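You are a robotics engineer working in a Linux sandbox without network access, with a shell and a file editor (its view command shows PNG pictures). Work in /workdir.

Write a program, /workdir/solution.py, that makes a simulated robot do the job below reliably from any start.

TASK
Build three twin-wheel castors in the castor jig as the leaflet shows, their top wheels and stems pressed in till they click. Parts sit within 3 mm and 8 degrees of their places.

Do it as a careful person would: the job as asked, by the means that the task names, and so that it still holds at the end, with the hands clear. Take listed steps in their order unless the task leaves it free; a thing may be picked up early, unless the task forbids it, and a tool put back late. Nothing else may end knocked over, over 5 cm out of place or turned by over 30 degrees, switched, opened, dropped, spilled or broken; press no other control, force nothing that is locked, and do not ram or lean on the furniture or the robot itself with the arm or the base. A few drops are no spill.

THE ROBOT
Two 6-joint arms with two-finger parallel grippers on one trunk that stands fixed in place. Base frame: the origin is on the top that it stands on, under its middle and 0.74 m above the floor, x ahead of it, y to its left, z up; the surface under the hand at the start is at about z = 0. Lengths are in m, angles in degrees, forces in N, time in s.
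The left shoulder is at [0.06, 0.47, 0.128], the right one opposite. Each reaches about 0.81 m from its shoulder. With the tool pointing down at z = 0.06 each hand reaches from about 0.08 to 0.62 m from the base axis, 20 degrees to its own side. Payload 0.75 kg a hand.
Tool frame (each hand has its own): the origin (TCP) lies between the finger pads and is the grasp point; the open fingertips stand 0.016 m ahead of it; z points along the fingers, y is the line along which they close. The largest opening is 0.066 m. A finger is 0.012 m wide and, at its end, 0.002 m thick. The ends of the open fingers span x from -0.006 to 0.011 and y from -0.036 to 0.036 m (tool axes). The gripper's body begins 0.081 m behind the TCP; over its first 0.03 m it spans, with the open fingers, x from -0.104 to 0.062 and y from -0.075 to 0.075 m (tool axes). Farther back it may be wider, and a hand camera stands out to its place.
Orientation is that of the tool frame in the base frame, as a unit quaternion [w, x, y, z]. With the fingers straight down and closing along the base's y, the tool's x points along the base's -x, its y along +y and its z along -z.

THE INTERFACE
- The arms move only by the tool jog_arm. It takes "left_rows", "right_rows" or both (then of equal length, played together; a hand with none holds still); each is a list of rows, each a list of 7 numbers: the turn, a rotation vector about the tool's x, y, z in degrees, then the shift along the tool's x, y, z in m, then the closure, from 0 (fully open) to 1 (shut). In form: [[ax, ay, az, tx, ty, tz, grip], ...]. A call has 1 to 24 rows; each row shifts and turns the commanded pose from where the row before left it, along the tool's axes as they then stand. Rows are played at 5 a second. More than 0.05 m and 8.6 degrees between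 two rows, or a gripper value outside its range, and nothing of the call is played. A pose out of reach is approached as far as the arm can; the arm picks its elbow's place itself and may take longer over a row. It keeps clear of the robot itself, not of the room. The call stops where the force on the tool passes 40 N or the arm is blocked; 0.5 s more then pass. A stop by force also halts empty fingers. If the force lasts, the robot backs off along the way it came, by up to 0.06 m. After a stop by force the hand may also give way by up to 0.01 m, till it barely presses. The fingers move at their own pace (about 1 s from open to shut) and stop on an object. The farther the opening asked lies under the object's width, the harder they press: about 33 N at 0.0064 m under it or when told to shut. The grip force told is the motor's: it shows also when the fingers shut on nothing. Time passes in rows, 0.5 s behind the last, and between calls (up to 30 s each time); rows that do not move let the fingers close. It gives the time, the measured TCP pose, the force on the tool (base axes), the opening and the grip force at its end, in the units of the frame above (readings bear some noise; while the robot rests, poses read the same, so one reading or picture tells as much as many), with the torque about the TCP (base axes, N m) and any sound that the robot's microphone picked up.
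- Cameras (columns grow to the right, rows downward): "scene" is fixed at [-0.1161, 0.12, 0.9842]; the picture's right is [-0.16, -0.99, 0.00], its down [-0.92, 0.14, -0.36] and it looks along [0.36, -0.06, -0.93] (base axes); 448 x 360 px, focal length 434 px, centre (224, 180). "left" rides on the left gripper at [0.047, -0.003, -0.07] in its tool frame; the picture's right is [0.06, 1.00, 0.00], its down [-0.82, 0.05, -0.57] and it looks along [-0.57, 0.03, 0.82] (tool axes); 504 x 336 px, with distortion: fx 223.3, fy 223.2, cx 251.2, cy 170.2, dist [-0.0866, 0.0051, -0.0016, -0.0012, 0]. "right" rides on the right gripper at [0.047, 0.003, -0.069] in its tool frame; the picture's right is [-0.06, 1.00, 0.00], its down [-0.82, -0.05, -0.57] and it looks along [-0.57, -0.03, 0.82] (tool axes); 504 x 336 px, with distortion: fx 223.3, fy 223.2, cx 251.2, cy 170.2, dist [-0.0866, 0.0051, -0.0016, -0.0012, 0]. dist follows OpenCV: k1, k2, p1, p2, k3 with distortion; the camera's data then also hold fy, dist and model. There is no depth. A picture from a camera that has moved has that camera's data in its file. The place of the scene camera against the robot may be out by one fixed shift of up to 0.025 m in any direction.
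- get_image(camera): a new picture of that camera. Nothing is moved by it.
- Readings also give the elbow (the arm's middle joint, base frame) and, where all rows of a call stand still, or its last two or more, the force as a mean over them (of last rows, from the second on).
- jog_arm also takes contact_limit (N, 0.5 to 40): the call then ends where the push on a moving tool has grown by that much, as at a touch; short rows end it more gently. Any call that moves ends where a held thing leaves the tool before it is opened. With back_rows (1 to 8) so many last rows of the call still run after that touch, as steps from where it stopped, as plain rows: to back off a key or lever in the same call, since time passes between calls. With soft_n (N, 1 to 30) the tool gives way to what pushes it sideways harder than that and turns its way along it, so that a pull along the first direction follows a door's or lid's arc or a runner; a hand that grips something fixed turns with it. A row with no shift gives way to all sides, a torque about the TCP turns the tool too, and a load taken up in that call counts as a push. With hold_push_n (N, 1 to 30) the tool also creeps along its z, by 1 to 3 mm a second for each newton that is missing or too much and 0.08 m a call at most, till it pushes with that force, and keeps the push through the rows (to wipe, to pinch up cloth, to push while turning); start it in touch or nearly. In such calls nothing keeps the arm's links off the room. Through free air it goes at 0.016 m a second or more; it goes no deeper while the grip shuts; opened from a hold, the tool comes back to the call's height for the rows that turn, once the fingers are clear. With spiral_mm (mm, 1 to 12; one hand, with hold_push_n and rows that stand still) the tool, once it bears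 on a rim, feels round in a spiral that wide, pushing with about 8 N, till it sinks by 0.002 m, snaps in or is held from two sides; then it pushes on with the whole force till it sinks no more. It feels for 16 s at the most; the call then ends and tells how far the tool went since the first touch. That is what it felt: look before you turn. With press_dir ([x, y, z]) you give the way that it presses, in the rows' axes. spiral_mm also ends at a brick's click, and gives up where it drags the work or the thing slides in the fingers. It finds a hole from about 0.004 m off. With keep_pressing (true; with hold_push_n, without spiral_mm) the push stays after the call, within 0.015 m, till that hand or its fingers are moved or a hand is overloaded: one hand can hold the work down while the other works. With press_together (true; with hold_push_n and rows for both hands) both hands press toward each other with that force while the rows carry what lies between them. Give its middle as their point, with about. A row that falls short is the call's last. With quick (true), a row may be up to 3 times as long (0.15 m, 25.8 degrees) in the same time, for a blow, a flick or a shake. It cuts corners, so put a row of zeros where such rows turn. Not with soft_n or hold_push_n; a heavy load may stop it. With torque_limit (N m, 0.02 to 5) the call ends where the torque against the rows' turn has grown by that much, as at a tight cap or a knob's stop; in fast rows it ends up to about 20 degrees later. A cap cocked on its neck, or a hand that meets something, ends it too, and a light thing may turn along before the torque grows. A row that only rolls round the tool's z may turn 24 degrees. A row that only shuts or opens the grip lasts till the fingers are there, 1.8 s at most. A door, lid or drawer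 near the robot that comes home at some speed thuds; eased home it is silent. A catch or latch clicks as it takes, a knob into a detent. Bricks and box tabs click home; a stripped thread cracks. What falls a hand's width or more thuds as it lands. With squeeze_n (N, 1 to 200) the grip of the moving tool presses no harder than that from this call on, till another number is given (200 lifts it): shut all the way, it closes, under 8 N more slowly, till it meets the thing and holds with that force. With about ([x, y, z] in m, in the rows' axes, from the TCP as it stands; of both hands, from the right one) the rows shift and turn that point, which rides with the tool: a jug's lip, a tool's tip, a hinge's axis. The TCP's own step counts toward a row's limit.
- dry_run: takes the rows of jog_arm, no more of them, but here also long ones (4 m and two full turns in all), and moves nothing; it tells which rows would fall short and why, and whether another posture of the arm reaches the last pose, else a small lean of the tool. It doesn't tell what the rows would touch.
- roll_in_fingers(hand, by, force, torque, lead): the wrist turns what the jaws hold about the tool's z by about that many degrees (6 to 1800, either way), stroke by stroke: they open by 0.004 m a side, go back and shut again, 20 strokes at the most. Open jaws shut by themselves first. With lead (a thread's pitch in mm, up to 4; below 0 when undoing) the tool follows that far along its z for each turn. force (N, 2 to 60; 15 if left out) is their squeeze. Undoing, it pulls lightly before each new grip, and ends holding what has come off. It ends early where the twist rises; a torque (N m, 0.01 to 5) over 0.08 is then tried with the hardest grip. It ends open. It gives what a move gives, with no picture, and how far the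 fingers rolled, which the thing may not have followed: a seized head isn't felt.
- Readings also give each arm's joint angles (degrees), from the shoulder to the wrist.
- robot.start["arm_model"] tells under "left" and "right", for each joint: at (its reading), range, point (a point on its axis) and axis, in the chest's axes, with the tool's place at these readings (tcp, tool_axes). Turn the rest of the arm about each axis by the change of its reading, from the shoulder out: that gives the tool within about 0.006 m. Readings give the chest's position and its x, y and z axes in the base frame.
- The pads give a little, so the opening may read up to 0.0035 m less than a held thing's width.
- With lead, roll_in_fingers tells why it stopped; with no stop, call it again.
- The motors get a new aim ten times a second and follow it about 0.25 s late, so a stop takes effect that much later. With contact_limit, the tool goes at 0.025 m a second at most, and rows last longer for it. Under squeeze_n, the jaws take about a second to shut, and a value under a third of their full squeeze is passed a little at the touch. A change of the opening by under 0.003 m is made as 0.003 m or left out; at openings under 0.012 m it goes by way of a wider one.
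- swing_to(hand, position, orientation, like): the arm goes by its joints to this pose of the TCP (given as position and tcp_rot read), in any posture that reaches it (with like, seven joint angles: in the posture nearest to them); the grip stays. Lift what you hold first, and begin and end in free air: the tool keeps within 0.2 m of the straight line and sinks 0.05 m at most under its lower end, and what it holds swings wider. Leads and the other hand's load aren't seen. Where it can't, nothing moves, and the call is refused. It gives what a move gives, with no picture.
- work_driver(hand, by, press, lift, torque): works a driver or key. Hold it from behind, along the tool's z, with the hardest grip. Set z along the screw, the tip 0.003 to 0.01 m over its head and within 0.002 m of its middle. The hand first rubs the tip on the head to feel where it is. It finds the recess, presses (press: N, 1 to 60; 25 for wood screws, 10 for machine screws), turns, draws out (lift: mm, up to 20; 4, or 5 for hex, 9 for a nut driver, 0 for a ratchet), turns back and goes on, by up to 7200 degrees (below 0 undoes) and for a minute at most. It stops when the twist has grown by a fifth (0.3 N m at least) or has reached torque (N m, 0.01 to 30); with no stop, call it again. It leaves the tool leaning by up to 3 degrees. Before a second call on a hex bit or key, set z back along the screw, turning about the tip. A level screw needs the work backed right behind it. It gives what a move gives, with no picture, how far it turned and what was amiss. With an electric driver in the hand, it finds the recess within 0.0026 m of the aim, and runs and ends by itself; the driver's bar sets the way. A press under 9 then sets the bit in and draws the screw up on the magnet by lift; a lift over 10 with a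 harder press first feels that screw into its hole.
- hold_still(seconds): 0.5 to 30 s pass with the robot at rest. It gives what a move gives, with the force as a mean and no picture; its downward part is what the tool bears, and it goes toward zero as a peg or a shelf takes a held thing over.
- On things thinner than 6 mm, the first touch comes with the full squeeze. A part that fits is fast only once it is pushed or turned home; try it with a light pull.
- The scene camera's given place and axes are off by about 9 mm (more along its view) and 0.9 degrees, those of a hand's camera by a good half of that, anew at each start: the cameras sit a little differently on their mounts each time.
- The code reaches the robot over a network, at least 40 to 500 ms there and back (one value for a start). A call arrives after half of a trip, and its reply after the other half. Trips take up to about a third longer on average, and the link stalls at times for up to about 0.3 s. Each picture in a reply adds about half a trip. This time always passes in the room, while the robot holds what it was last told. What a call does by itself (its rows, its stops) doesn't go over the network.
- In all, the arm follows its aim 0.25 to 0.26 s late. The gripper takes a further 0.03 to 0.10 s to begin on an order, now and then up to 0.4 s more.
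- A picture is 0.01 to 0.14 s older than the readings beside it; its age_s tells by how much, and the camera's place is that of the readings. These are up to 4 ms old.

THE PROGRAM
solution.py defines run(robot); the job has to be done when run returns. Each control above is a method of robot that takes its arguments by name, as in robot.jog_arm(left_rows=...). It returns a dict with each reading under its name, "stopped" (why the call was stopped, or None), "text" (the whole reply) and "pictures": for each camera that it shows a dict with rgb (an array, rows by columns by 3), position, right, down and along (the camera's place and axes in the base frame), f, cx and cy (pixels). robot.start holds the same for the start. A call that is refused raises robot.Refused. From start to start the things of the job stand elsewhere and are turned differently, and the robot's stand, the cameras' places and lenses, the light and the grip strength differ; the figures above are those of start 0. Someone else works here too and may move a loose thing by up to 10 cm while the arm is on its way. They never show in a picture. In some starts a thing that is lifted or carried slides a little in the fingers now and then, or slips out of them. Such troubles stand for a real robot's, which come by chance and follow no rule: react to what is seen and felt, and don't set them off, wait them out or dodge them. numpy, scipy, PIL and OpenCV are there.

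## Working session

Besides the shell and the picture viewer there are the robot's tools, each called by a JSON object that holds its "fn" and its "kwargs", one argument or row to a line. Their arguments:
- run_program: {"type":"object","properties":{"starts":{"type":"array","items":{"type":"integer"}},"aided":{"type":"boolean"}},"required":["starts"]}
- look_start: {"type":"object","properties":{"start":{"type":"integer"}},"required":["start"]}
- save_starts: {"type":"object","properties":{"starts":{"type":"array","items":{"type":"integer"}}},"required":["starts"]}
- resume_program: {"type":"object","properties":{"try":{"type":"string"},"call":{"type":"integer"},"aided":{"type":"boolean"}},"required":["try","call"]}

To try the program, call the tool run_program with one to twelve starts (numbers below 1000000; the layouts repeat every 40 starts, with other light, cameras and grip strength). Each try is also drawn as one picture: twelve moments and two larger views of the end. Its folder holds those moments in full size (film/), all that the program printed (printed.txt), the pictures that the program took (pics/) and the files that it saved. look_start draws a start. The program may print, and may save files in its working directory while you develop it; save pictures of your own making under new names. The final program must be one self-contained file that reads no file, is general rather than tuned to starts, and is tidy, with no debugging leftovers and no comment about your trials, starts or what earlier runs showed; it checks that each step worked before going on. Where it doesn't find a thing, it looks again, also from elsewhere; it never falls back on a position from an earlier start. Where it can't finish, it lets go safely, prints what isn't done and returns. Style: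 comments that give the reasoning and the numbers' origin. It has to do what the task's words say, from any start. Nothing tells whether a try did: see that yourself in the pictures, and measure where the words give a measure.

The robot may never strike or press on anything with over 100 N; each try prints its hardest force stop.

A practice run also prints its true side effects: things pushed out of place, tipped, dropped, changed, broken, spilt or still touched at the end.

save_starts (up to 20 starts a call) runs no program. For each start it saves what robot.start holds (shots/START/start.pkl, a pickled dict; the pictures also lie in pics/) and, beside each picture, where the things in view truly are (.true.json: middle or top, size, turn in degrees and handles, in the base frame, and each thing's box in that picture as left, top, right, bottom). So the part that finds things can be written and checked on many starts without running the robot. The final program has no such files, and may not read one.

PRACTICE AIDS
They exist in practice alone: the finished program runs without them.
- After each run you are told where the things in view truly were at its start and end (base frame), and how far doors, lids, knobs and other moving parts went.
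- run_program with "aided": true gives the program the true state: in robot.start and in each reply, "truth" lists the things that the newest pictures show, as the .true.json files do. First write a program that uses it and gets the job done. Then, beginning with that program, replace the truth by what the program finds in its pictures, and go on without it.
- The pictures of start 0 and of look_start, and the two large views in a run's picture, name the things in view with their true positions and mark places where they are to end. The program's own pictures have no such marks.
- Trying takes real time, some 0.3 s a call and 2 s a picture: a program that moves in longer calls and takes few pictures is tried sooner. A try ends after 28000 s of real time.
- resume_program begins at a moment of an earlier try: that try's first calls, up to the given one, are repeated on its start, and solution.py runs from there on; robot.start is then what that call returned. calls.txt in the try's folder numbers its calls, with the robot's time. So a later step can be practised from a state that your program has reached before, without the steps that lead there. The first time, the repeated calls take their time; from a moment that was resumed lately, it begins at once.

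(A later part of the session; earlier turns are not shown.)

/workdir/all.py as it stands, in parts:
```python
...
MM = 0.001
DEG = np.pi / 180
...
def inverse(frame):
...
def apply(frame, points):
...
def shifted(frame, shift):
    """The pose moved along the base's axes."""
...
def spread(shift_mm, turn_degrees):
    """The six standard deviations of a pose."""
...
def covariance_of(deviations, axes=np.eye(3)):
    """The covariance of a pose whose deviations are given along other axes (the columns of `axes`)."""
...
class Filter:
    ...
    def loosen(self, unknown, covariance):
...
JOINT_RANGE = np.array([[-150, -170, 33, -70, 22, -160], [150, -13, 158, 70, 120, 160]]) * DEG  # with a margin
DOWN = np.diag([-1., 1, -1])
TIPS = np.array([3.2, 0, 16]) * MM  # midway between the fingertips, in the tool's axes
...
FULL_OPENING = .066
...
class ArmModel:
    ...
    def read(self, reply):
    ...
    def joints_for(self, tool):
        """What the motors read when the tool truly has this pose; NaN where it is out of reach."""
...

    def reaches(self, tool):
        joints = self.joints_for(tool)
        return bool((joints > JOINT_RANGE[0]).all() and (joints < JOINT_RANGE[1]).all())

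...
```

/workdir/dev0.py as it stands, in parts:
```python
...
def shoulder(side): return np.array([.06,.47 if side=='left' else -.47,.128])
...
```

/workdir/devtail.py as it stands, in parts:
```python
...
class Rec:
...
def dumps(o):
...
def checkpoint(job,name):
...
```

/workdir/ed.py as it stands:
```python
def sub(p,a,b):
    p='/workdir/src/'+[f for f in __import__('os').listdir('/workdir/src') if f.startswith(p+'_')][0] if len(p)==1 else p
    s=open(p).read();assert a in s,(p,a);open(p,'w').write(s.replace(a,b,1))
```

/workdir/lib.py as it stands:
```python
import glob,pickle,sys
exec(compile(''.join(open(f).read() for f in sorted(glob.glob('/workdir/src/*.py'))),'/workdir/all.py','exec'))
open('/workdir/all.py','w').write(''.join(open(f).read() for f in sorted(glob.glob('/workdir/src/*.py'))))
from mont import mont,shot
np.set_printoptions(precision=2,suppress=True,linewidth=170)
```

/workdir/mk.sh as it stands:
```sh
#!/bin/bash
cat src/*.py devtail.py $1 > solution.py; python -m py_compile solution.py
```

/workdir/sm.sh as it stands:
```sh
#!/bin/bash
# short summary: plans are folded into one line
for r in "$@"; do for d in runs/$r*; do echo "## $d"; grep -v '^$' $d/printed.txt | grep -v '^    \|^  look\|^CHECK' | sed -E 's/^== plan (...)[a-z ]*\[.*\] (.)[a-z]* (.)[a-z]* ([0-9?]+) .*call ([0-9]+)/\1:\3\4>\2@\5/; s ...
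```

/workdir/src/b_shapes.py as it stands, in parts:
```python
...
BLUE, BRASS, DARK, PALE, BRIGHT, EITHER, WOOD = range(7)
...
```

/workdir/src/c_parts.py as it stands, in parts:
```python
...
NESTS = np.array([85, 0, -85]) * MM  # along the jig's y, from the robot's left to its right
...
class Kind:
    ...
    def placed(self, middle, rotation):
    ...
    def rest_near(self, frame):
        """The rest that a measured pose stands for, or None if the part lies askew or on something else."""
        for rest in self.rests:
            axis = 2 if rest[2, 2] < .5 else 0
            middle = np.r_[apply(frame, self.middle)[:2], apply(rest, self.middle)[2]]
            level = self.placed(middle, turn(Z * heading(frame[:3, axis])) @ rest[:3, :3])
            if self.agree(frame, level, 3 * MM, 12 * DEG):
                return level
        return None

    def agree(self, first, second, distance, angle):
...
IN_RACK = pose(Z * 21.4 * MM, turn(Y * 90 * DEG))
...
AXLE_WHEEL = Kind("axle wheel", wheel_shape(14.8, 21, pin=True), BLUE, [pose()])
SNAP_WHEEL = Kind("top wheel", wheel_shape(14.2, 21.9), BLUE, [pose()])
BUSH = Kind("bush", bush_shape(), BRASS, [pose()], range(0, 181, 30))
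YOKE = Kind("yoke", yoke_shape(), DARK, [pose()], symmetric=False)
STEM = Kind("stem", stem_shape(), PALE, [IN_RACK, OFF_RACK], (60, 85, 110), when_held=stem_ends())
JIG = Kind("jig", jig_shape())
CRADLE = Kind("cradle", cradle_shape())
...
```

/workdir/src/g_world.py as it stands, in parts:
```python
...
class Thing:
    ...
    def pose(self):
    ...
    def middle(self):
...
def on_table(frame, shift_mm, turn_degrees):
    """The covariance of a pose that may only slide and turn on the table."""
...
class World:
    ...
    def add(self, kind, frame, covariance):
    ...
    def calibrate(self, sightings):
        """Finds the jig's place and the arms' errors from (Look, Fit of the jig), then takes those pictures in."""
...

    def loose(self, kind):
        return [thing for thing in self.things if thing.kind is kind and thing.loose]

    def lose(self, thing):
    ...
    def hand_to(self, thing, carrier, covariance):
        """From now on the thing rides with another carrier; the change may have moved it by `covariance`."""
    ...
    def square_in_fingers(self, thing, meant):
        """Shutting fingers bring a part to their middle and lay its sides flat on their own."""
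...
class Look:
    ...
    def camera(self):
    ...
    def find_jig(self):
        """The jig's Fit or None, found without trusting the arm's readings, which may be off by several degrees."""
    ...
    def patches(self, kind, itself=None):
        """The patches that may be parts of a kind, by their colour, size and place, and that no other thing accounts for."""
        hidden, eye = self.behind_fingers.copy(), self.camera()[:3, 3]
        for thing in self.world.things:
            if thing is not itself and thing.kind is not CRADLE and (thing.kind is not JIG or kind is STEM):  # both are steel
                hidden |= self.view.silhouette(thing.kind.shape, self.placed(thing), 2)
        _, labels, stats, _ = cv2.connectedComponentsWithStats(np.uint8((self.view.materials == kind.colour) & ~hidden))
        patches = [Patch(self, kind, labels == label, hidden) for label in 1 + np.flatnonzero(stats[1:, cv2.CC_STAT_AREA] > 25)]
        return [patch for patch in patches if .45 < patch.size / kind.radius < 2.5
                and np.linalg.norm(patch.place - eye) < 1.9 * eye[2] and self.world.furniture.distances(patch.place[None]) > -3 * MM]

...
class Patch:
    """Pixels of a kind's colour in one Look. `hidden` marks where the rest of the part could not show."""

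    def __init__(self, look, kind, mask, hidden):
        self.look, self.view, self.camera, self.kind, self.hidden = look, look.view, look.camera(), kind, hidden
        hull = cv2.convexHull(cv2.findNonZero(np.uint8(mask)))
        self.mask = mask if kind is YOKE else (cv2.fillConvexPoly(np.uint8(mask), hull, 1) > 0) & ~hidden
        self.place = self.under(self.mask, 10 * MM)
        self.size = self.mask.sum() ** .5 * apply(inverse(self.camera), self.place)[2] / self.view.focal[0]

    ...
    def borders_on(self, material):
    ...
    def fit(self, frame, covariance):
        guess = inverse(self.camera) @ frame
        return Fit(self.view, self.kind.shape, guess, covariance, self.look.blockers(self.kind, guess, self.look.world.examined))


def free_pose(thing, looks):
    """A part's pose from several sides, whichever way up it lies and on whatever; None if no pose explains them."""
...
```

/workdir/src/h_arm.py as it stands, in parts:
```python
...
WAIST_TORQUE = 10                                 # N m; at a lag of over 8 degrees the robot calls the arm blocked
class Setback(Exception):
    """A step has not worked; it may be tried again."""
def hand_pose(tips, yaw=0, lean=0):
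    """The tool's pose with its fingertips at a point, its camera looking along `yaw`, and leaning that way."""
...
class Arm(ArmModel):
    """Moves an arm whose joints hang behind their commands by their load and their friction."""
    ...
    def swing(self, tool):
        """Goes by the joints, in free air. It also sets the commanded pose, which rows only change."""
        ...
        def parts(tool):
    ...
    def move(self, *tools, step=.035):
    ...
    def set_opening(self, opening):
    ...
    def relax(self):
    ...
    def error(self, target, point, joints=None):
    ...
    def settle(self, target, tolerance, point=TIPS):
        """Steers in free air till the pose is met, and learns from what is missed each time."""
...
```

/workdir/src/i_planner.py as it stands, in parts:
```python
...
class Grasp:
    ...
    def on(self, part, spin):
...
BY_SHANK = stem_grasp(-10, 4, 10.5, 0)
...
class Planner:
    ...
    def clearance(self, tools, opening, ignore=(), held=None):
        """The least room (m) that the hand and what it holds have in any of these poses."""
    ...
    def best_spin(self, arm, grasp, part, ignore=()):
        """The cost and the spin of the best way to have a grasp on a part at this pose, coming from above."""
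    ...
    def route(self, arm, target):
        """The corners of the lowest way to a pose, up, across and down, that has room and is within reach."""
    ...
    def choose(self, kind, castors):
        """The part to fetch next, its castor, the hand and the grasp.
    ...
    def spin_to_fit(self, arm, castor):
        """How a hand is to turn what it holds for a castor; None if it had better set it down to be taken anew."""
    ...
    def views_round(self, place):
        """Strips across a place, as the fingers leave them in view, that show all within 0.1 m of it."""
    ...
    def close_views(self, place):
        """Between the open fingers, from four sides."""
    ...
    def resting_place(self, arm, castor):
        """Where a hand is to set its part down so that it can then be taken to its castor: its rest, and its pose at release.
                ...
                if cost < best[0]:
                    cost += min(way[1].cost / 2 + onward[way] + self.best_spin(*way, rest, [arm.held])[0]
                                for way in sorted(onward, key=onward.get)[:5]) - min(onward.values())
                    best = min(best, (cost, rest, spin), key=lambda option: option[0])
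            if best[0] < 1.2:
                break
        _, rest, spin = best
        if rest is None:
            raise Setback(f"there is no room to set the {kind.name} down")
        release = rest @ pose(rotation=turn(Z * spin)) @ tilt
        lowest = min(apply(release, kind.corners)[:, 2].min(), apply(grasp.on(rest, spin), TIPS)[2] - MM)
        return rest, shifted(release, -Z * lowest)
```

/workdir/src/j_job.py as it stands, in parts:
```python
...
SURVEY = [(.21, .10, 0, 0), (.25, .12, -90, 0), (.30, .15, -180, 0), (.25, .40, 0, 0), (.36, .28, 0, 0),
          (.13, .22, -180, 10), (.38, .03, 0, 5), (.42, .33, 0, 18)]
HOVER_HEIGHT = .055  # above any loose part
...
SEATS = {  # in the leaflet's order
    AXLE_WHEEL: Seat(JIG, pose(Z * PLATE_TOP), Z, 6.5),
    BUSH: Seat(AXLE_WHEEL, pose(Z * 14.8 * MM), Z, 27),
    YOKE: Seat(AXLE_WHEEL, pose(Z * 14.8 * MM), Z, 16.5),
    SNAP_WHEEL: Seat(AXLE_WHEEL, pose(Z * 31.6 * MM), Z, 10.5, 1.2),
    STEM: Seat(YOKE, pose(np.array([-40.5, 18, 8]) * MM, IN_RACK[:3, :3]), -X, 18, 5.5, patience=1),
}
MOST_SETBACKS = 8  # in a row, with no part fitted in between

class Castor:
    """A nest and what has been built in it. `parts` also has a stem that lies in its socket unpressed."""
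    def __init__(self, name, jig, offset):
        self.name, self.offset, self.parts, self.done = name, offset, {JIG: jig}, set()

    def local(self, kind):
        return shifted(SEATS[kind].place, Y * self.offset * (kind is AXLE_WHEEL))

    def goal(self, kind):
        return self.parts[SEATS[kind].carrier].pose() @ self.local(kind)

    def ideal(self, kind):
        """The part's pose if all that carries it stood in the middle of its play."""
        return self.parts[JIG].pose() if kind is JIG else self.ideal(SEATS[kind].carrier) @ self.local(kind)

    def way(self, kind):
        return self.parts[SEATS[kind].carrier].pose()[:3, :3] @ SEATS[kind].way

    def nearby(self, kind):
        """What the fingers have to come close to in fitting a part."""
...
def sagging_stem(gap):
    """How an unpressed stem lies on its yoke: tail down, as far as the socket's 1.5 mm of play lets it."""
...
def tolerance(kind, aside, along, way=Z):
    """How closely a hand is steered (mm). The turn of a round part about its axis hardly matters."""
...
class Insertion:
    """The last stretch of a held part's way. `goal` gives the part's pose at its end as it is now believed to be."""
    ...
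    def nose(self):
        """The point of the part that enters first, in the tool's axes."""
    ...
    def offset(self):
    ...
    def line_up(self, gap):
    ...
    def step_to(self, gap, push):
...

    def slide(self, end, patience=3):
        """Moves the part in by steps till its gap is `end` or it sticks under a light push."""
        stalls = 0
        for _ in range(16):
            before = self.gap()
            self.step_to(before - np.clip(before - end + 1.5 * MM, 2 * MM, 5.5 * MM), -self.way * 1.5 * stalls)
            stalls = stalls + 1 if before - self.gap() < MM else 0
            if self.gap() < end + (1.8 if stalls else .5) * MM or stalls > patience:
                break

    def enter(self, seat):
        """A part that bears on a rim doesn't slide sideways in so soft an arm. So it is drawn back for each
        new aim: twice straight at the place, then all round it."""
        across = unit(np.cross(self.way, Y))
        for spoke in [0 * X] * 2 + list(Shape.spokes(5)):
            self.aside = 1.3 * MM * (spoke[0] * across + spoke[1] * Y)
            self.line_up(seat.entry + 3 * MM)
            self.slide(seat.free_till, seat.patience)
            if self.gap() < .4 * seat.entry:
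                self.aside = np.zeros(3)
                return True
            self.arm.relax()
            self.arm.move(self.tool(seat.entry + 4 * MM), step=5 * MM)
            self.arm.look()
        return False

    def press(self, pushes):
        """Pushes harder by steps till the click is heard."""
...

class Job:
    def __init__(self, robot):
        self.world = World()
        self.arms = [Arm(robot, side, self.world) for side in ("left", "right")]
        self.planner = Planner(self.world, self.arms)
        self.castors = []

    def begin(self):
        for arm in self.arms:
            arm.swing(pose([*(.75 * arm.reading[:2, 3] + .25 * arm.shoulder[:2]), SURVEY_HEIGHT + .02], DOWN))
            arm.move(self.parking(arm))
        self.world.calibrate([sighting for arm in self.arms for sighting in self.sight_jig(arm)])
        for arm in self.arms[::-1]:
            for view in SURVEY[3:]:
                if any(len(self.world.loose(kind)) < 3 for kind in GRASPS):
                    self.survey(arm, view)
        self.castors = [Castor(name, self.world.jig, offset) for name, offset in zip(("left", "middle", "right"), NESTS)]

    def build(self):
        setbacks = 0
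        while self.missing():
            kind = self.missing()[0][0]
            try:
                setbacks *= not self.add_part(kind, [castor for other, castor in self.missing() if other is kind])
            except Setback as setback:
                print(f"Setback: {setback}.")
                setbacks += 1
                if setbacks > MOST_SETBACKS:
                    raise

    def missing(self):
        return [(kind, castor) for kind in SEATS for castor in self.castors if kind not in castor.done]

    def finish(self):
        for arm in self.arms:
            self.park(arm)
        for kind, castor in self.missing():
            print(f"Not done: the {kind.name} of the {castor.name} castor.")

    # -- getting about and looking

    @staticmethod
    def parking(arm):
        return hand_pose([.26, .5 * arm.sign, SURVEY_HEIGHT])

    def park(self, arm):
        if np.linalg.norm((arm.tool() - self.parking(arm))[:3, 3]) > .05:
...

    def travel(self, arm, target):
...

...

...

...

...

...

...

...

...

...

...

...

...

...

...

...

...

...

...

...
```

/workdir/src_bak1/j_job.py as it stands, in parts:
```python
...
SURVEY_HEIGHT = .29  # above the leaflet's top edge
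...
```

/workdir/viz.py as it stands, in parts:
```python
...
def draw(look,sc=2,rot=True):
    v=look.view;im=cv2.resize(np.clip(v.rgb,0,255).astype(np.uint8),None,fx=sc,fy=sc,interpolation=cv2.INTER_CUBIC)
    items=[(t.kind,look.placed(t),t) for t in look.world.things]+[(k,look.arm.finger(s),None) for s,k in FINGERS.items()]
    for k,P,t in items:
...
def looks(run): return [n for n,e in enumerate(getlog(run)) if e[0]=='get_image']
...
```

```bash
cd /workdir && python - <<'E'
from ed import sub
sub('g',"Patch(self, kind, labels == label, hidden) for label in 1 + np.flatnonzero(stats[1:, cv2.CC_STAT_AREA] > 25)]",
"Patch(self, kind, labels == label, hidden, itself)\n                   for label in 1 + np.flatnonzero(stats[1:, cv2.CC_STAT_AREA] > 25)]")
sub('g','''    def __init__(self, look, kind, mask, hidden):
        self.look, self.view, self.camera, self.kind, self.hidden = look, look.view, look.camera(), kind, hidden
''','''    def __init__(self, look, kind, mask, hidden, itself):
        self.look, self.view, self.camera = look, look.view, look.camera()
        self.kind, self.hidden, self.itself = kind, hidden, itself
''')
sub('g',"self.look.world.examined))","self.itself))")
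sub('g','''    def loose(self, kind):''','''    def add_cradle(self, stem):
        cradle = self.add(CRADLE, inverse(IN_RACK), np.zeros((6, 6)))
        cradle.carrier = stem
        self.hand_to(cradle, None, 0)

    def loose(self, kind):''')

sub('j',"MOST_SETBACKS = 8  # in a row, with no part fitted in between","MOST_STEPS = 24  # in a row, with no further part fitted")
sub('j','''{JIG: jig}, set()
''','''{JIG: jig}, set()
        self.unchecked = False

    def witness(self):
        """The uppermost part, whose pose tells for all. A clicked wheel or stem goes where the yoke goes."""
        return next(self.parts[kind] for kind in (YOKE, BUSH, AXLE_WHEEL, JIG) if kind in self.parts)

    def in_place(self, thing):
        """The task allows 3 mm and 8 degrees, and the measurement may err by another millimetre."""
        return thing.kind.agree(thing.pose(), self.ideal(thing.kind), 4 * MM, 8 * DEG)

    def take_out(self, kind):
        del self.parts[kind]
        self.done.discard(kind)
        self.unchecked = True
''')
sub('j','''    def slide(self, end, patience=3):
        """Moves the part in by steps till its gap is `end` or it sticks under a light push."""
''','''    def slide(self, end, patience=3, caught=np.inf):
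        """Moves the part in by steps till its gap is `end` or it sticks under a light push.

        Before the gap `caught` it must not stray by more than the chamfers take up, or it would shove the castor.
        """
''')
sub('j','''            if self.gap() < end + (1.8 if stalls else .5) * MM or stalls > patience:
''','''            astray = self.gap() > caught and np.linalg.norm(np.cross(self.offset(), self.way)) > 2.1 * MM
            if self.gap() < end + (1.8 if stalls else .5) * MM or stalls > patience or astray:
''')
sub('j',"new aim: twice straight at the place, then all round it.","new aim: three times straight at the place, then all round it.")
sub('j',"[0 * X] * 2 + list","[0 * X] * 3 + list")
sub('j',"self.slide(seat.free_till, seat.patience)","self.slide(seat.free_till, seat.patience, max(seat.entry - 6 * MM, seat.entry / 2))")
sub('j','''            self.arm.look()
        return False
''','''            if self.thing not in self.arm.look().measured:
                break
        return False
''')
s=open('src/j_job.py').read();s=s[:s.index('class Job:')]+'''class Job:
    def __init__(self, robot):
        self.world = World()
        self.arms = [Arm(robot, side, self.world) for side in ("left", "right")]
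        self.planner = Planner(self.world, self.arms)
        self.castors = []
        self.bound_for = self.taken_from = None  # of the part in hand

    def begin(self):
        for arm in self.arms:
            arm.swing(pose([*(.75 * arm.reading[:2, 3] + .25 * arm.shoulder[:2]), SURVEY_HEIGHT + .02], DOWN))
            arm.move(self.parking(arm))
        self.world.calibrate([sighting for arm in self.arms for sighting in self.sight_jig(arm)])
        for arm in self.arms[::-1]:
            for tool in self.survey(arm)[3:]:
                if any(len(self.world.loose(kind)) < 3 for kind in SEATS):
                    self.look_from(arm, tool)
        for stem in self.world.loose(STEM):
            self.world.add_cradle(stem)
        for thing in self.world.things:
            thing.doubtful = False  # nothing has fallen yet
        self.castors = [Castor(name, self.world.jig, offset) for name, offset in zip(("left", "middle", "right"), NESTS)]

    def build(self):
        """Takes one step after another till nothing is missing and each castor has been seen in its place."""
        fewest, steps = np.inf, 0
        while self.missing() or any(castor.unchecked for castor in self.castors):
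            steps = 1 if len(self.missing()) < fewest else steps + 1
            fewest = min(fewest, len(self.missing()))
            if steps > MOST_STEPS:
                raise Setback("the work does not get on")
            try:
                self.step()
            except Setback as setback:
                print(f"Setback: {setback}.")

    def review(self):
        """Work on one castor may have disturbed another."""
        for castor in self.castors:
            castor.unchecked = True
        self.build()

    def missing(self):
        return [(kind, castor) for kind in SEATS for castor in self.castors if kind not in castor.done]

    def step(self):
        holder = next((arm for arm in self.arms if arm.held), None)
        unchecked = [castor for castor in self.castors if castor.unchecked]
        kind = next((kind for kind, _ in self.missing()), None)
        castors = [castor for other, castor in self.missing() if other is kind]
        unpressed = [castor for castor in castors if kind in castor.parts]
        if holder:
            ready = holder.held.kind is kind and not holder.held.askew
            spin = self.planner.spin_to_fit(holder, self.bound_for) if ready else None
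            if spin is None:
                self.set_down(holder)
            else:
                self.fit(holder, self.bound_for, spin)
        elif unchecked:
            self.check(unchecked[0])
        elif unpressed:
            self.press_stem(unpressed[0])
        else:
            self.search(kind, len(castors))
            thing, self.bound_for, arm, grasp = self.planner.choose(kind, castors)
            self.pick(arm, thing, grasp)

    def finish(self):
        for arm in sorted(self.arms, key=lambda arm: not arm.held):
            try:
                if arm.held:
                    self.set_down(arm)
                self.park(arm)
            except Setback as setback:
                print(f"Setback: {setback}.")
        if not self.castors:
            print("Not done: all three castors.")
        for kind, castor in self.missing():
            print(f"Not done: the {kind.name} of the {castor.name} castor.")

    # -- getting about and looking

    @staticmethod
    def parking(arm):
        return hand_pose([.26, .5 * arm.sign, SURVEY_HEIGHT])

    @staticmethod
    def survey(arm):
        return [hand_pose([x, y * arm.sign, SURVEY_HEIGHT], yaw * arm.sign * DEG, lean * DEG) for x, y, yaw, lean in SURVEY]

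    def park(self, arm):
        if np.linalg.norm((arm.tool() - self.parking(arm))[:3, 3]) > .05:
            arm.move(*self.planner.route(arm, self.parking(arm)))

    def travel(self, arm, target):
        self.park(self.arms[arm is self.arms[0]])
        arm.move(*self.planner.route(arm, target))

    def look_from(self, arm, tool):
        arm.closure = 0
        self.travel(arm, tool)
        return arm.look()

    def sight_jig(self, arm):
        sightings = []
        for tool in self.survey(arm):
            if len(sightings) < 3:
                look = self.look_from(arm, tool)
                fit = look.find_jig()
                sightings += [(look, fit)] if fit else []
        if not sightings:
            raise Setback(f"the {arm.side} hand's camera does not find the jig")
        return sightings

    def search(self, kind, count):
        """Looks till so many loose parts are known: where parts have gone missing, then all over the table."""
        def enough():
            for thing in self.world.loose(kind):
                if thing.doubtful and thing in self.world.things:
                    self.examine(thing)
            return sum(not thing.doubtful for thing in self.world.loose(kind)) >= count

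        def views():
            for anywhere in [(arm, tool) for arm in self.arms for tool in self.survey(arm)]:
                while self.world.lost_at:
                    yield from self.planner.views_round(self.world.lost_at.pop())
                yield anywhere

        if enough():
            return
        tried = []
        for view in views():
            strays = sorted(self.look_from(*view).patches(kind), key=lambda patch: patch.borders_on(WOOD))
            while not enough() and strays:
                place = strays.pop().place
                if all(np.linalg.norm(place - other) > .03 for other in tried):
                    tried.append(place)
                    self.world.add(kind, kind.placed(place, kind.rests[-1][:3, :3]), covariance_of(spread(5, 20)))
            if enough():
                break
        self.world.lost_at = []
        if not self.world.loose(kind):
            raise Setback(f"no {kind.name} is to be found")

    def examine(self, thing):
        """Looks closely from all sides to tell how a part lies. A fitted one that shows in its place is left at that."""
        self.world.examined, looks = thing if thing.loose else None, []
        try:
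            for view in self.planner.close_views(thing.middle()):
                looks.append(self.look_from(*view))
                if thing in looks[-1].measured:
                    return
        finally:
            self.world.examined = None
        frame = free_pose(thing, looks)
        if frame is None:
            self.world.things.remove(thing)
            return
        rest = thing.kind.rest_near(frame)
        thing.doubtful, thing.askew, thing.evidence = False, rest is None, thing.evidence or int(thing.kind is not SNAP_WHEEL)
        if rest is None:
            self.world.seat(thing, None, frame, covariance_of(spread(1, 3)))
        else:
            self.world.seat(thing, None, rest, on_table(rest, 1.5, 3))

    def check(self, castor):
        """A part that has left its place becomes a loose part again. A yoke then carries what has clicked onto it."""
        thing = castor.witness()
        if thing.carrier:
            self.examine(thing)
            if thing not in self.world.things or not castor.in_place(thing):
                self.world.hand_to(thing, None, 0)
                self.world.lost_at.append(thing.middle())
                thing.askew &= SNAP_WHEEL not in castor.parts
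                castor.take_out(thing.kind)
                raise Setback(f"the {thing.kind.name} of the {castor.name} castor is not in its place")
            if thing.loose:
                self.seat(thing, castor, castor.local(thing.kind))
        castor.unchecked = False

    # -- handling parts

    def pick(self, arm, thing, grasp):
        kind = thing.kind
        spin = self.planner.best_spin(arm, grasp, thing.pose(), [thing])[1]

        def tool(raised=0):
            return shifted(grasp.on(thing.pose(), spin), Z * raised)

        def look(must_measure):
            thing.doubtful = thing not in arm.look().measured and must_measure
            if thing.doubtful or thing not in self.world.loose(kind):
                self.world.lost_at.append(thing.middle())
                raise Setback(f"the {kind.name} is not where it was")

        over = apply(thing.pose(), kind.corners)[:, 2].max() + 3 * MM - apply(tool(), TIPS)[2]
        hover = max(HOVER_HEIGHT - apply(tool(), TIPS)[2], over + 8 * MM)
        arm.closure = 1 - grasp.opening / FULL_OPENING
        self.travel(arm, tool(hover))
        look(must_measure=True)
        if (self.planner.clearance([tool(), tool(.015)], grasp.opening, [thing]) < 0
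                or not arm.reaches(tool(), 5 * DEG) or (abs(arm.error(tool(hover), TIPS)) > spread(20, 20)).any()):
            raise Setback(f"the {kind.name} has to be taken another way")
        arm.move(tool(over), step=.01)
        arm.settle(tool(over), tolerance(kind, 1.5, 4))
        if over > .017:
            arm.move(tool(4 * MM), step=6 * MM)
        arm.settle(tool(), tolerance(kind, 2, 3))
        look(must_measure=False)
        arm.settle(tool(), tolerance(kind, .6 if kind is STEM else 1, 1))
        self.taken_from = thing.pose()
        if not self.shut_on(arm, thing, grasp, spin):
            thing.doubtful = True
            raise Setback(f"the fingers have not closed well on the {kind.name}")
        arm.look()  # against this picture a later slide in the fingers shows
        arm.move(shifted(arm.tool(), Z * .025), step=8 * MM)

    def shut_on(self, arm, thing, grasp, spin):
        arm.set_opening(0)
        if not -4.5 * MM < arm.opening - grasp.width < 1.5 * MM:  # the pads give by up to 3.5 mm
            arm.set_opening(grasp.opening)
            arm.move(shifted(arm.tool(), Z * .04), step=.01)
            return False
        self.world.hand_to(thing, arm, covariance_of(spread(.7, 1.5)))
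        self.world.square_in_fingers(thing, inverse(grasp.on(pose(), spin)))
        arm.held, thing.grasp = thing, grasp
        return True

    def fit(self, arm, castor, spin):
        thing, kind, seat = arm.held, arm.held.kind, SEATS[arm.held.kind]
        insertion = Insertion(arm, lambda: castor.goal(kind), castor.way(kind), spin)
        clear = SEATS[BUSH if kind is YOKE else kind].entry + 10 * MM
        self.travel(arm, insertion.tool(clear))
        if (thing not in arm.look().measured or not arm.reaches(insertion.tool(0), 5 * DEG)
                or (abs(arm.error(insertion.tool(clear), TIPS)) > spread(12, 12)).any()):
            thing.askew = True
            raise Setback(f"the {kind.name} has shifted in the fingers")
        if kind is YOKE:  # it passes the pin with 3 mm to spare before it meets the bush
            arm.settle(insertion.tool(clear - 8 * MM), tolerance(kind, 1.5, 3), insertion.nose())
        # Push fits take 24 N at the most.
        if not insertion.enter(seat) or kind is SNAP_WHEEL and not insertion.press(np.outer(range(4, 33, 4), -Z)):
            thing.askew = castor.unchecked = True
            arm.relax()
            arm.move(insertion.tool(clear), step=5 * MM)
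            raise Setback(f"the {kind.name} has not gone in")
        if kind is STEM:
            self.leave(arm, castor, sagging_stem(insertion.gap()))
        else:
            castor.done.add(kind)
            self.leave(arm, castor, castor.local(kind))

    def press_stem(self, castor):
        """Fingers on the collar meet the yoke before the stem is home, so it is pressed by its shank.

        The nearer arm does it: the other's waist would give way farther than the robot allows.
        """
        stem = castor.parts[STEM]
        arm = min(self.arms, key=lambda arm: abs(stem.middle() - arm.shoulder)[1] + .1 * abs(stem.middle() - arm.tool()[:3, 3])[1])

        def tool(raised=0):
            return shifted(BY_SHANK.on(stem.pose(), 0), Z * raised)

        arm.closure = 1 - BY_SHANK.opening / FULL_OPENING
        self.travel(arm, tool(.025))
        arm.look()
        arm.settle(tool(.013), tolerance(STEM, 1.5, 3))
        arm.settle(tool(), tolerance(STEM, .8, 1.2, X))
        arm.look()
        castor.take_out(STEM)
        if not self.shut_on(arm, stem, BY_SHANK, 0):
            self.world.lose(stem)
            raise Setback("the stem is not in its socket")
        # It is steered by the jig, not by the yoke, since its collar has to pass between the jig's posts.
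        insertion = Insertion(arm, lambda: castor.ideal(STEM), -self.world.jig.pose()[:3, 0], 0)
        insertion.line_up(max(insertion.gap(), 3 * MM))
        # First straight, till the nose bears. A harder push would tip the castor over the nest's ring,
        # which lies 17 mm lower and 65 mm ahead, unless it aims at that ring.
        hardest = min(28, WAIST_TORQUE / abs(stem.middle() - arm.shoulder)[1])
        if not insertion.press([*np.outer((1, 2, 4), X - .3 * Y), *np.outer(np.linspace(7, hardest, 11), X - .3 * Y - .27 * Z)]):
            self.leave(arm, castor, sagging_stem(2 * MM))
            raise Setback("the stem has not clicked")
        castor.done.add(STEM)
        gap = insertion.gap()
        insertion.step_to(gap, -3 * Z)
        insertion.line_up(gap + 2.5 * MM)  # back to the middle of the castor's play
        self.leave(arm, castor, castor.local(STEM))

    def seat(self, thing, castor, local):
        castor.parts[thing.kind] = thing
        self.world.seat(thing, castor.parts[SEATS[thing.kind].carrier], local, on_table(local, .4, 1.5 * (thing.kind is YOKE)))
        self.world.belief.loosen(castor.parts[AXLE_WHEEL].local, on_table(pose(), .4, 0))

    def leave(self, arm, castor, local):
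        self.seat(arm.held, castor, local)
        castor.unchecked = True
        self.let_go(arm)
        castor.unchecked = castor.witness() not in arm.look().measured or not castor.in_place(castor.witness())

    def set_down(self, arm):
        thing = arm.held
        rest, release = self.planner.resting_place(arm, self.bound_for) or [self.taken_from] * 2
        insertion = Insertion(arm, lambda: release, Z, 0)
        self.travel(arm, insertion.tool(HOVER_HEIGHT))
        arm.look()
        arm.move(insertion.tool(6 * MM), step=.01)
        insertion.slide(0)
        self.world.seat(thing, None, rest, on_table(rest, 2, 3))
        thing.doubtful = thing.askew or thing.kind is STEM  # it may topple or roll
        self.let_go(arm)

    @staticmethod
    def let_go(arm):
        arm.held = None
        arm.relax()
        arm.set_opening(min(FULL_OPENING, arm.opening + 13 * MM))
        arm.move(shifted(arm.tool(), Z * .04), step=.01)


def run(robot):
    job = Job(robot)
    try:
        job.begin()
        job.build()
        job.review()
    except (Setback, robot.Refused) as trouble:
        print(f"Giving up: {trouble}.")
    finally:
        job.finish()
'''
open('src/j_job.py','w').write(s)
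sub('i','''            raise Setback(f"there is no room to set the {kind.name} down")''','''            return None''')
sub('f','''    def reaches(self, tool):
        joints = self.joints_for(tool)
        return bool((joints > JOINT_RANGE[0]).all() and (joints < JOINT_RANGE[1]).all())''','''    def reaches(self, tool, leeway=0):
        joints = self.joints_for(tool)
        return bool((joints > JOINT_RANGE[0] - leeway).all() and (joints < JOINT_RANGE[1] + leeway).all())''')
E
```

```text
(no output)
```

```bash
cd /workdir && python - <<'E'
from ed import sub
sub('j','''        def views():
            for anywhere in [(arm, tool) for arm in self.arms for tool in self.survey(arm)]:
                while self.world.lost_at:
                    yield from self.planner.views_round(self.world.lost_at.pop())
                yield anywhere

        if enough():
            return
        tried = []
        for view in views():
''','''        if enough():
            return
        tried, views = [], [view for place in self.world.lost_at[:-3:-1] for view in self.planner.views_round(place)]
        for view in views + [(arm, tool) for arm in self.arms for tool in self.survey(arm)]:
''')
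sub('j',"            self.world.things.remove(thing)\n","            self.world.lose(thing)\n")
sub('j','''                self.world.hand_to(thing, None, 0)
                self.world.lost_at.append(thing.middle())
''','''                self.world.hand_to(thing, None, 0)
''')
sub('j','''                self.world.lost_at.append(thing.middle())
''','')
sub('j','''        self.done.discard(kind)
        self.unchecked = True
''','''        self.done.discard(kind)
''')
sub('j','''        return next(self.parts[kind] for kind in (YOKE, BUSH, AXLE_WHEEL, JIG) if kind in self.parts)
''','''        kinds = (YOKE, JIG) if SNAP_WHEEL in self.parts else (YOKE, BUSH, AXLE_WHEEL, JIG)
        return next(self.parts[kind] for kind in kinds if kind in self.parts)
''')
sub('j','''        thing = castor.witness()
        if thing.carrier:
            self.examine(thing)
            if thing not in self.world.things or not castor.in_place(thing):
                self.world.hand_to(thing, None, 0)
                thing.askew &= SNAP_WHEEL not in castor.parts
                castor.take_out(thing.kind)
                raise Setback(f"the {thing.kind.name} of the {castor.name} castor is not in its place")
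            if thing.loose:
                self.seat(thing, castor, castor.local(thing.kind))
        castor.unchecked = False
''','''        thing, castor.unchecked = castor.witness(), False
        if thing.kind is JIG:
            return
        self.examine(thing)
        if thing not in self.world.things or not castor.in_place(thing):
            self.world.hand_to(thing, None, 0)
            thing.askew &= SNAP_WHEEL not in castor.parts
            castor.take_out(thing.kind)
            raise Setback(f"the {thing.kind.name} of the {castor.name} castor is not in its place")
        if thing.loose:
            self.seat(thing, castor, castor.local(thing.kind))
''')
sub('j',"thing.askew = castor.unchecked = True\n","thing.askew = True\n")
sub('j','''  # it may topple or roll
''','''  # it may topple or roll
        self.bound_for.unchecked = thing.askew
''')
sub('j','''        castor.take_out(STEM)
''','''        castor.take_out(STEM)
        castor.unchecked = True
''')
sub('j','''        self.arm.heard = ""
''','')
sub('j',"arm.held, thing.grasp = thing, grasp",'arm.held, arm.heard, thing.grasp = thing, "", grasp')
sub('j','''        # Push fits take 24 N at the most.
        if not insertion.enter(seat) or kind is SNAP_WHEEL and not insertion.press(np.outer(range(4, 33, 4), -Z)):
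''','''        went_in = insertion.enter(seat)
        if went_in and kind is SNAP_WHEEL:  # push fits take 24 N at the most
            went_in = insertion.press(np.outer(range(4, 33, 4), -Z))
        if went_in and kind is STEM:  # and has not just pushed the yoke aside
            went_in = castor.parts[YOKE] in arm.look().measured
        if not went_in:
''')
E
cat > f1.py <<'E'
def main(robot):
    t0=time.time()
    job=Job(robot);job.begin()
    go(job,t0)
def go(job,t0):
    _a=Job.step;robot=job.arms[0].robot;robot.job=job
    def step(self):
        n=len(robot.log)-1+getattr(self,'base',0);m=self.missing()
        checkpoint(self,str(n));_a(self)
        if len(self.missing())<len(m): print('DONE',m[0][0].name,'real %.0f cpu %.0f sim %.0f'%(time.time()-t0,time.process_time(),max(a.reply['time_s'] for a in self.arms)))
    Job.step=step
    try: job.build();job.review()
    except Setback as s: print('GIVING UP',s)
    checkpoint(job,'end');job.finish()
    print('\n'*3000)
E
cat >> devtail.py <<'E'

_ex=Job.examine
def examine(self,thing):
    n=len(self.arms[0].robot.log);seated=not thing.loose;_ex(self,thing);log=self.arms[0].robot.log
    if seated and not thing.loose and thing in self.world.things: print('chk%d'%sum(e[0]=='get_image' for e in log[n:]));return
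    key={'axle wheel':'axle','top wheel':'snap'}.get(thing.kind.name,thing.kind.name)
    ts=[t for e in log[n:] for t in e[2].get('truth',[]) if key in t['name']];s=''
    if ts:
        t=min(ts,key=lambda t:np.linalg.norm(t['centre']-thing.middle()));s='/%d,z%d,e%.0f'%(t['tilt'],t['centre'][2]/MM,np.linalg.norm(t['centre']-thing.middle())/MM)
    print('EX@%d(%s%s)'%(n,('%.0f'%(np.arccos(np.clip(thing.pose()[2,2],-1,1))/DEG)+'a'*thing.askew) if thing in self.world.things else 'none',s))
Job.examine=examine
_fp=free_pose
def free_pose(thing,looks):
    if looks: open('ex_%04d.bin'%looks[0].n,'wb').write(dumps((thing,[(l.world,l.arm,l.joints,l.n) for l in looks])))
    return _fp(thing,looks)
_sd=Job.set_down
def set_down(self,arm): print('T@%d'%len(arm.robot.log));_sd(self,arm)
Job.set_down=set_down
E
cat > drop.py <<'E'

_f=Rec.__getattr__
def _ga(s,name):
    f=_f(s,name)
    if name!='jog_arm': return f
    def g(**k):
        d=s.__dict__;job=d.get('job');key=[x for x in k if x.endswith('rows')][0];rows=k[key]
        rng=d.setdefault('rng',np.random.default_rng(int(s.start['left_position'][0]*1e5)));n=d.setdefault('drops',{})
        arm=job and job.arms[key[0]=='r']
        if job and arm.held and len(rows)>=10 and arm.held not in n and not arm.held.askew:
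            kind=arm.held.kind;n[arm.held]=1
            if n.get(kind,0)<DROPS[kind][1] and rng.random()<DROPS[kind][0]:
                n[kind]=n.get(kind,0)+1;i=rng.integers(1,len(rows)-5);c=max(0,1-(arm.held.grasp.width+.008)/.066)
                print('DROP@%d'%len(s.log));f(**{key:[r if j<i else r[:6]+[c] for j,r in enumerate(rows)]})
                return f(**{key:[[0]*6+[1]]*5})
        return f(**k)
    return g
Rec.__getattr__=_ga
DROPS={AXLE_WHEEL:(.2,1),BUSH:(.7,2),YOKE:(.3,1),SNAP_WHEEL:(.3,1),STEM:(.7,2)}
E
sed -i 's/+\[(k,look.arm.finger(s),None) for s,k in FINGERS.items()\]//' viz.py
./mk.sh "f1.py drop.py" && python t7.py 0 2
```

```text
0 [305.  -1.]  l>L r>R l>M| l>L r>R l>M| l>L lx>M lx18>R| r>R r>M r18>L| r12>R8 r8>M4 r12>L24 9s
2 [ 305. -101.]  l>L r10>R l25>M| ? ? ?| l>L lx>T r>M l>T r>R| r>R r>L r>M| r4>R8 r8>M8 r8>L4 8s
```

{"fn": "run_program", "kwargs": {
  "starts": [23,25,27,29],
  "aided": true
}}

```text
start 23: the program ran to its end; ended at 2063 s after 822 calls; force stops 0; side effects: none; picture: runs/026_start23/film.png
truly, at the start (base frame, m): axle wheel middle [0.155, 0.285, 0.021], turned -160.0 degrees; brass bush middle [0.188, -0.071, 0.008], turned -83.0 degrees; castor yoke middle [0.379, 0.086, 0.008], turned -81.0 degrees; axle wheel middle [0.307, 0.218, 0.021], turned -89.0 degrees; brass bush middle [0.374, 0.333, 0.008], turned 14.0 degrees; castor yoke middle [0.257, 0.094, 0.008], turned -98.0 degrees; axle wheel middle [0.186, 0.194, 0.021], turned 162.0 degrees; brass bush middle [0.176, 0.0, 0.008], turned -119.0 degrees; castor yoke middle [0.495, 0.261, 0.008], turned -121.0 degrees; snap wheel middle [0.375, -0.03, 0.008], turned -150.0 degrees; castor stem middle [0.237, -0.315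, 0.021], turned -90.0 degrees; snap wheel middle [0.384, -0.355, 0.008], turned -165.0 degrees; castor stem middle [0.237, -0.361, 0.021], turned -90.0 degrees; snap wheel middle [0.509, -0.418, 0.008], turned 40.0 degrees; castor stem middle [0.237, -0.406, 0.021], turned -90.0 degrees; leaflet middle [0.604, -0.035, 0.133], turned -93.0 degrees
truly, at the end (base frame, m): axle wheel middle [0.305, -0.099, 0.033], turned 140.0 degrees; brass bush middle [0.306, -0.185, 0.035], turned -103.0 degrees; castor yoke middle [0.395, 0.061, 0.008], turned -51.0 degrees; axle wheel middle [0.306, -0.185, 0.033], turned -69.0 degrees; brass bush middle [0.305, -0.015, 0.035], turned -97.0 degrees; castor yoke middle [0.293, -0.185, 0.035], turned -90.0 degrees; axle wheel middle [0.305, -0.015, 0.033], turned 137.0 degrees; brass bush middle [0.306, -0.099, 0.035], turned -141.0 degrees; castor yoke middle [0.292, -0.015, 0.035], turned -90.0 degrees; snap wheel middle [0.375, -0.03, 0.008], turned -150.0 degrees; castor stem middle [0.237, -0.315, 0.021], turned -90.0 degrees; snap wheel middle [0.384, -0.355, 0.008], turned -165.0 degrees; castor stem middle [0.237, -0.361, 0.021], turned -90.0 degrees; snap wheel middle [0.509, -0.418, 0.008], turned 40.0 degrees; castor stem middle [0.237, -0.406, 0.021], turned -90.0 degrees

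start 25: the program ran to its end; ended at 3016 s after 1433 calls; force stops 15, the hardest at 61 N; side effects: none; picture: runs/026_start25/film.png
truly, at the start (base frame, m): axle wheel middle [0.116, -0.126, 0.021], turned 1.0 degrees; brass bush middle [0.144, 0.261, 0.008], turned -166.0 degrees; castor yoke middle [0.399, 0.051, 0.008], turned -100.0 degrees; axle wheel middle [0.253, 0.18, 0.021], turned -60.0 degrees; brass bush middle [0.109, -0.047, 0.008], turned -96.0 degrees; castor yoke middle [0.349, 0.247, 0.008], turned -80.0 degrees; axle wheel middle [0.517, 0.259, 0.021], turned -76.0 degrees; brass bush middle [0.321, 0.106, 0.008], turned -48.0 degrees; castor yoke middle [0.3, 0.354, 0.008], turned -53.0 degrees; snap wheel middle [0.437, -0.143, 0.008], turned 109.0 degrees; castor stem middle [0.237, -0.265, 0.021], turned -90.0 degrees; snap wheel middle [0.062, -0.249, 0.008], turned 75.0 degrees; castor stem middle [0.237, -0.311, 0.021], turned -90.0 degrees; snap wheel middle [0.349, -0.451, 0.008], turned 60.0 degrees; castor stem middle [0.237, -0.356, 0.021], turned -90.0 degrees; leaflet middle [0.601, -0.097, 0.133], turned -88.0 degrees
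truly, at the end (base frame, m): axle wheel middle [0.306, -0.135, 0.033], turned -13.0 degrees; castor yoke middle [0.293, -0.135, 0.035], turned -92.0 degrees; axle wheel middle [0.305, -0.05, 0.033], turned -58.0 degrees; castor yoke middle [0.292, 0.036, 0.035], turned -90.0 degrees; castor yoke middle [0.293, -0.051, 0.035], turned -89.0 degrees; snap wheel middle [0.306, -0.135, 0.052], turned 125.0 degrees; castor stem middle [0.264, -0.034, 0.034], turned -89.0 degrees; snap wheel middle [0.305, 0.036, 0.052], turned -38.0 degrees; castor stem middle [0.254, -0.292, 0.013], turned -105.0 degrees; snap wheel middle [0.305, -0.05, 0.052], turned 120.0 degrees; castor stem middle [0.266, -0.116, 0.034], turned -92.0 degrees

start 27: the program ran to its end; ended at 2242 s after 1003 calls; force stops 0; side effects: none; picture: runs/026_start27/film.png
truly, at the start (base frame, m): axle wheel middle [0.267, 0.353, 0.021], turned -82.0 degrees; brass bush middle [0.372, -0.078, 0.008], turned -122.0 degrees; castor yoke middle [0.364, 0.178, 0.008], turned -102.0 degrees; axle wheel middle [0.195, -0.122, 0.021], turned 45.0 degrees; brass bush middle [0.325, 0.359, 0.008], turned -14.0 degrees; castor yoke middle [0.486, 0.292, 0.008], turned -108.0 degrees; axle wheel middle [0.053, 0.328, 0.021], turned 57.0 degrees; brass bush middle [0.202, 0.419, 0.008], turned 120.0 degrees; castor yoke middle [0.394, 0.317, 0.008], turned -62.0 degrees; snap wheel middle [0.33, -0.249, 0.008], turned -55.0 degrees; castor stem middle [0.237, -0.215, 0.021], turned -90.0 degrees; snap wheel middle [0.437, -0.456, 0.008], turned 71.0 degrees; castor stem middle [0.237, -0.261, 0.021], turned -90.0 degrees; snap wheel middle [0.321, -0.166, 0.008], turned -123.0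 degrees; castor stem middle [0.237, -0.306, 0.021], turned -90.0 degrees; leaflet middle [0.565, -0.084, 0.133], turned -78.0 degrees
truly, at the end (base frame, m): axle wheel middle [0.305, 0.085, 0.033], turned -111.0 degrees; castor yoke middle [0.293, -0.086, 0.036], turned -90.0 degrees; axle wheel middle [0.305, -0.085, 0.035], turned 4.0 degrees; castor yoke middle [0.292, 0.083, 0.035], turned -87.0 degrees; castor yoke middle [0.292, 0.0, 0.035], turned -89.0 degrees; snap wheel middle [0.304, -0.085, 0.053], turned -41.0 degrees; castor stem middle [0.207, -0.119, 0.008], turned 128.0 degrees; snap wheel middle [0.305, 0.085, 0.052], turned 130.0 degrees; castor stem middle [0.204, -0.065, 0.008], turned 95.0 degrees; snap wheel middle [0.305, 0.0, 0.052], turned -153.0 degrees; castor stem middle [0.265, -0.068, 0.033], turned 103.0 degrees

start 29: the program ran to its end; ended at 1519 s after 586 calls; force stops 0; side effects: none; picture: runs/026_start29/film.png
truly, at the start (base frame, m): axle wheel middle [0.261, 0.443, 0.021], turned 174.0 degrees; castor yoke middle [0.437, 0.078, 0.008], turned -101.0 degrees; axle wheel middle [0.197, -0.052, 0.021], turned 144.0 degrees; brass bush middle [0.253, 0.323, 0.008], turned 178.0 degrees; castor yoke middle [0.287, 0.265, 0.008], turned -82.0 degrees; axle wheel middle [0.179, 0.062, 0.021], turned 64.0 degrees; brass bush middle [0.357, 0.063, 0.008], turned 176.0 degrees; castor yoke middle [0.391, 0.27, 0.008], turned -90.0 degrees; snap wheel middle [0.486, -0.392, 0.008], turned -40.0 degrees; castor stem middle [0.237, -0.265, 0.021], turned -90.0 degrees; snap wheel middle [0.387, -0.131, 0.008], turned -63.0 degrees; castor stem middle [0.237, -0.311, 0.021], turned -90.0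 degrees; snap wheel middle [0.369, -0.432, 0.008], turned 63.0 degrees; castor stem middle [0.237, -0.356, 0.021], turned -90.0 degrees; leaflet middle [0.592, -0.053, 0.133], turned -90.0 degrees
truly, at the end (base frame, m): axle wheel middle [0.305, 0.035, 0.033], turned 130.0 degrees; brass bush middle [0.358, 0.02, 0.007], turned -137.0 degrees; castor yoke middle [0.437, 0.078, 0.008], turned -101.0 degrees; axle wheel middle [0.305, -0.135, 0.033], turned 66.0 degrees; brass bush middle [0.306, -0.049, 0.035], turned -142.0 degrees; castor yoke middle [0.293, 0.276, 0.008], turned -72.0 degrees; axle wheel middle [0.306, -0.05, 0.033], turned 4.0 degrees; brass bush middle [0.305, 0.034, 0.035], turned 116.0 degrees; castor yoke middle [0.391, 0.27, 0.008], turned -90.0 degrees; snap wheel middle [0.486, -0.392, 0.008], turned -40.0 degrees; castor stem middle [0.237, -0.265, 0.021], turned -90.0 degrees; snap wheel middle [0.387, -0.131, 0.008], turned -63.0 degrees; castor stem middle [0.237, -0.311, 0.021], turned -90.0 degrees; snap wheel middle [0.369, -0.432, 0.008], turned 63.0 degrees; castor stem middle [0.237, -0.356, 0.021], turned -90.0 degrees
```

```bash
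cd /workdir && cat > s.sh <<'E'
#!/bin/bash
./sm.sh "$@" | sed -E 's/[a-z]{3}:[lr][0-9]+>[lmr]@[0-9]+ ✓/✓/g; s/ (axle wheel|bush|yoke|top wheel|stem) is not where it was\./ N/g; s/ (axle wheel|bush|yoke|top wheel|stem) has slipped from the fingers\./ SLIP/g; s/ (axle wheel|bush|yoke|top wheel|stem) has to be taken another way\./ WAY/g; s/fingers have not closed well on the [a-z ]*\./GRIP/g; s/✓ /✓/g' | cut -c1-${W:-900}
E
chmod +x s.sh; ./s.sh 026
```

```text
## runs/026_start23
✓axl:l3>m@62 DROP@73 SLIP EX@79(27a/27,z41,e4) axl:r0>m@89 N EX@92(24a/24,z41,e4) axl:r0>r@101 right hand is far from where it should be. axl:r0>r@105 T@116 EX@124(0/0,z21,e4) axl:r0>r@133 miss5 miss6 ✓axl:l0>m@165 T@176 ✓EX@204(0/0,z8,e4) bus:r0>r@213 DROP@224 SLIP EX@230(0/0,z8,e4) ✓✓bus:l0>l@290 DROP@299 SLIP EX@304(none/0,z35,e445) EX@329(90a/90,z7,e7) bus:l?>l@338 T@346 chk1 EX@357(none/180,z8,e10) EX@369(0/180,z8,e4) ✓yok:l0>l@409 DROP@421 SLIP yok:r7>r@423 N EX@426(none/90,z8,e843) EX@437(none/90,z8,e846) EX@446(none) EX@446(none/90,z8,e1235) EX@448(none/90,z8,e1093) EX@454(none/90,z8,e873) EX@463(none/90,z8,e1024) EX@474(none/90,z8,e1271) EX@476(none/90,z8,e1024) EX@480(50a/90,z8,e1201) ✓yok:r23>m@504 yoke has shifted in the fingers. T@518 chk1 EX@527(0/90,z8,e3) ✓Setback: no yoke can be taken where it lies. EX@560(0/90,z8,e3) yok:l7>m@569 N EX@571(0/90,z8,e3) yok:l7>m@580 N EX@5
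## runs/026_start25
✓✓✓bus:l0>l@91 DROP@99 SLIP EX@108(83a/90,z7,e5) bus:l0>l@118 DROP@127 SLIP EX@131(0/0,z8,e4) ✓✓bus:l?>r@196 T@204 chk1 EX@219(0/0,z8,e2) ✓yok:l0>l@254 miss11 ✓✓✓✓✓top:r1>l@382 DROP@391 SLIP EX@396(none/0,z52,e430) EX@400(none/0,z52,e372) right arm was stopped in row 10 (right hand): the force on the tool passed its limit at 60 N (the readings are from afte right arm was stopped in row 10 (right hand): the force on the tool passed its limit at 54 N (the readings are from afte right arm was stopped in row 11 (right hand): the force on the tool passed its limit at 50 N (the readings are from afte right arm was stopped in row 10 (right hand): the force on the tool passed its limit at 51 N (the readings are from afte right arm was stopped in row 10 (right hand): the force on the tool passed its limit at 51 N (the readings are from afte right arm was stopped in row 11 (right hand): the force 
## runs/026_start27
✓axl:r0>r@45 N axl:r0>r@63 DROP@77 SLIP EX@81(none/0,z21,e66) EX@90(0/0,z21,e6) ✓✓chk1 bus:l0>m@143 DROP@151 SLIP EX@156(none/0,z8,e437) EX@166(84a/90,z19,e6) ✓bus:l5>l@201 DROP@210 SLIP EX@214(89a/90,z7,e5) bus:l?>m@223 T@233 chk1 EX@245(0) ✓bus:r?>l@279 T@294 chk1 EX@305(none/90,z7,e10) EX@321(none/90,z7,e383) EX@331(none/90,z7,e386) EX@365(87a/90,z7,e6) bus:l?>l@375 T@384 chk1 EX@394(none/0,z8,e1) EX@405(0/0,z8,e6) ✓✓yok:l0>m@458 DROP@469 SLIP EX@474(0/90,z8,e4) ✓✓✓✓✓ste:r0>r@606 DROP@616 SLIP EX@620(83/97,z8,e7) ste:r0>r@629 DROP@639 SLIP EX@643(83/97,z8,e5) ste:r0>l@652 stem has not gone in. T@678 chk1 EX@688(83/97,z8,e6) ste:r1>r@698 miss14 ✓chk1 ste:r1>m@755 N EX@758(83/97,z8,e7) ste:r1>m@768 N EX@772(83/97,z8,e7) ste:r1>m@782 N EX@786(83/97,z8,e7) ste:r1>l@796 stem has not gone in. T@816 chk1 EX@827(83/97,z8,e7) ste:r1>l@836 stem has not gone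 in. T@861 chk1 EX@872(83/97,z8,e7) st
## runs/026_start29
axl:r0>r@19 DROP@28 SLIP ✓axl:r0>r@52 GRIP EX@62(0/44,z44,e362) axl:r0>m@71 N EX@76(44a/44,z44,e6) axl:r0>m@86 miss7 ✓axl:r1>r@114 T@124 EX@132(0/0,z21,e6) ✓bus:l0>l@165 DROP@174 SLIP EX@178(84a/90,z7,e7) bus:l1>m@188 DROP@198 SLIP EX@203(88a/90,z7,e6) ✓bus:l?>m@241 T@249 chk1 EX@260(86a/90,z7,e6) bus:r?>m@270 T@280 chk1 EX@293(0/0,z8,e6) ✓Setback: no bush can be taken where it lies. EX@335(88a/90,z7,e6) Setback: no bush can be taken where it lies. EX@346(88a/90,z7,e6) Setback: no bush can be taken where it lies. EX@357(91a/90,z7,e6) Setback: no bush can be taken where it lies. EX@368(88a/90,z7,e7) Setback: no bush can be taken where it lies. EX@379(88a/90,z7,e6) Setback: no bush can be taken where it lies. EX@390(88a/90,z7,e6) Setback: no bush can be taken where it lies. EX@401(89a/90,z7,e6) Setback: no bush can be taken where it lies. EX@412(88a/90,z7,e7) Setback: no bush can be taken 
```

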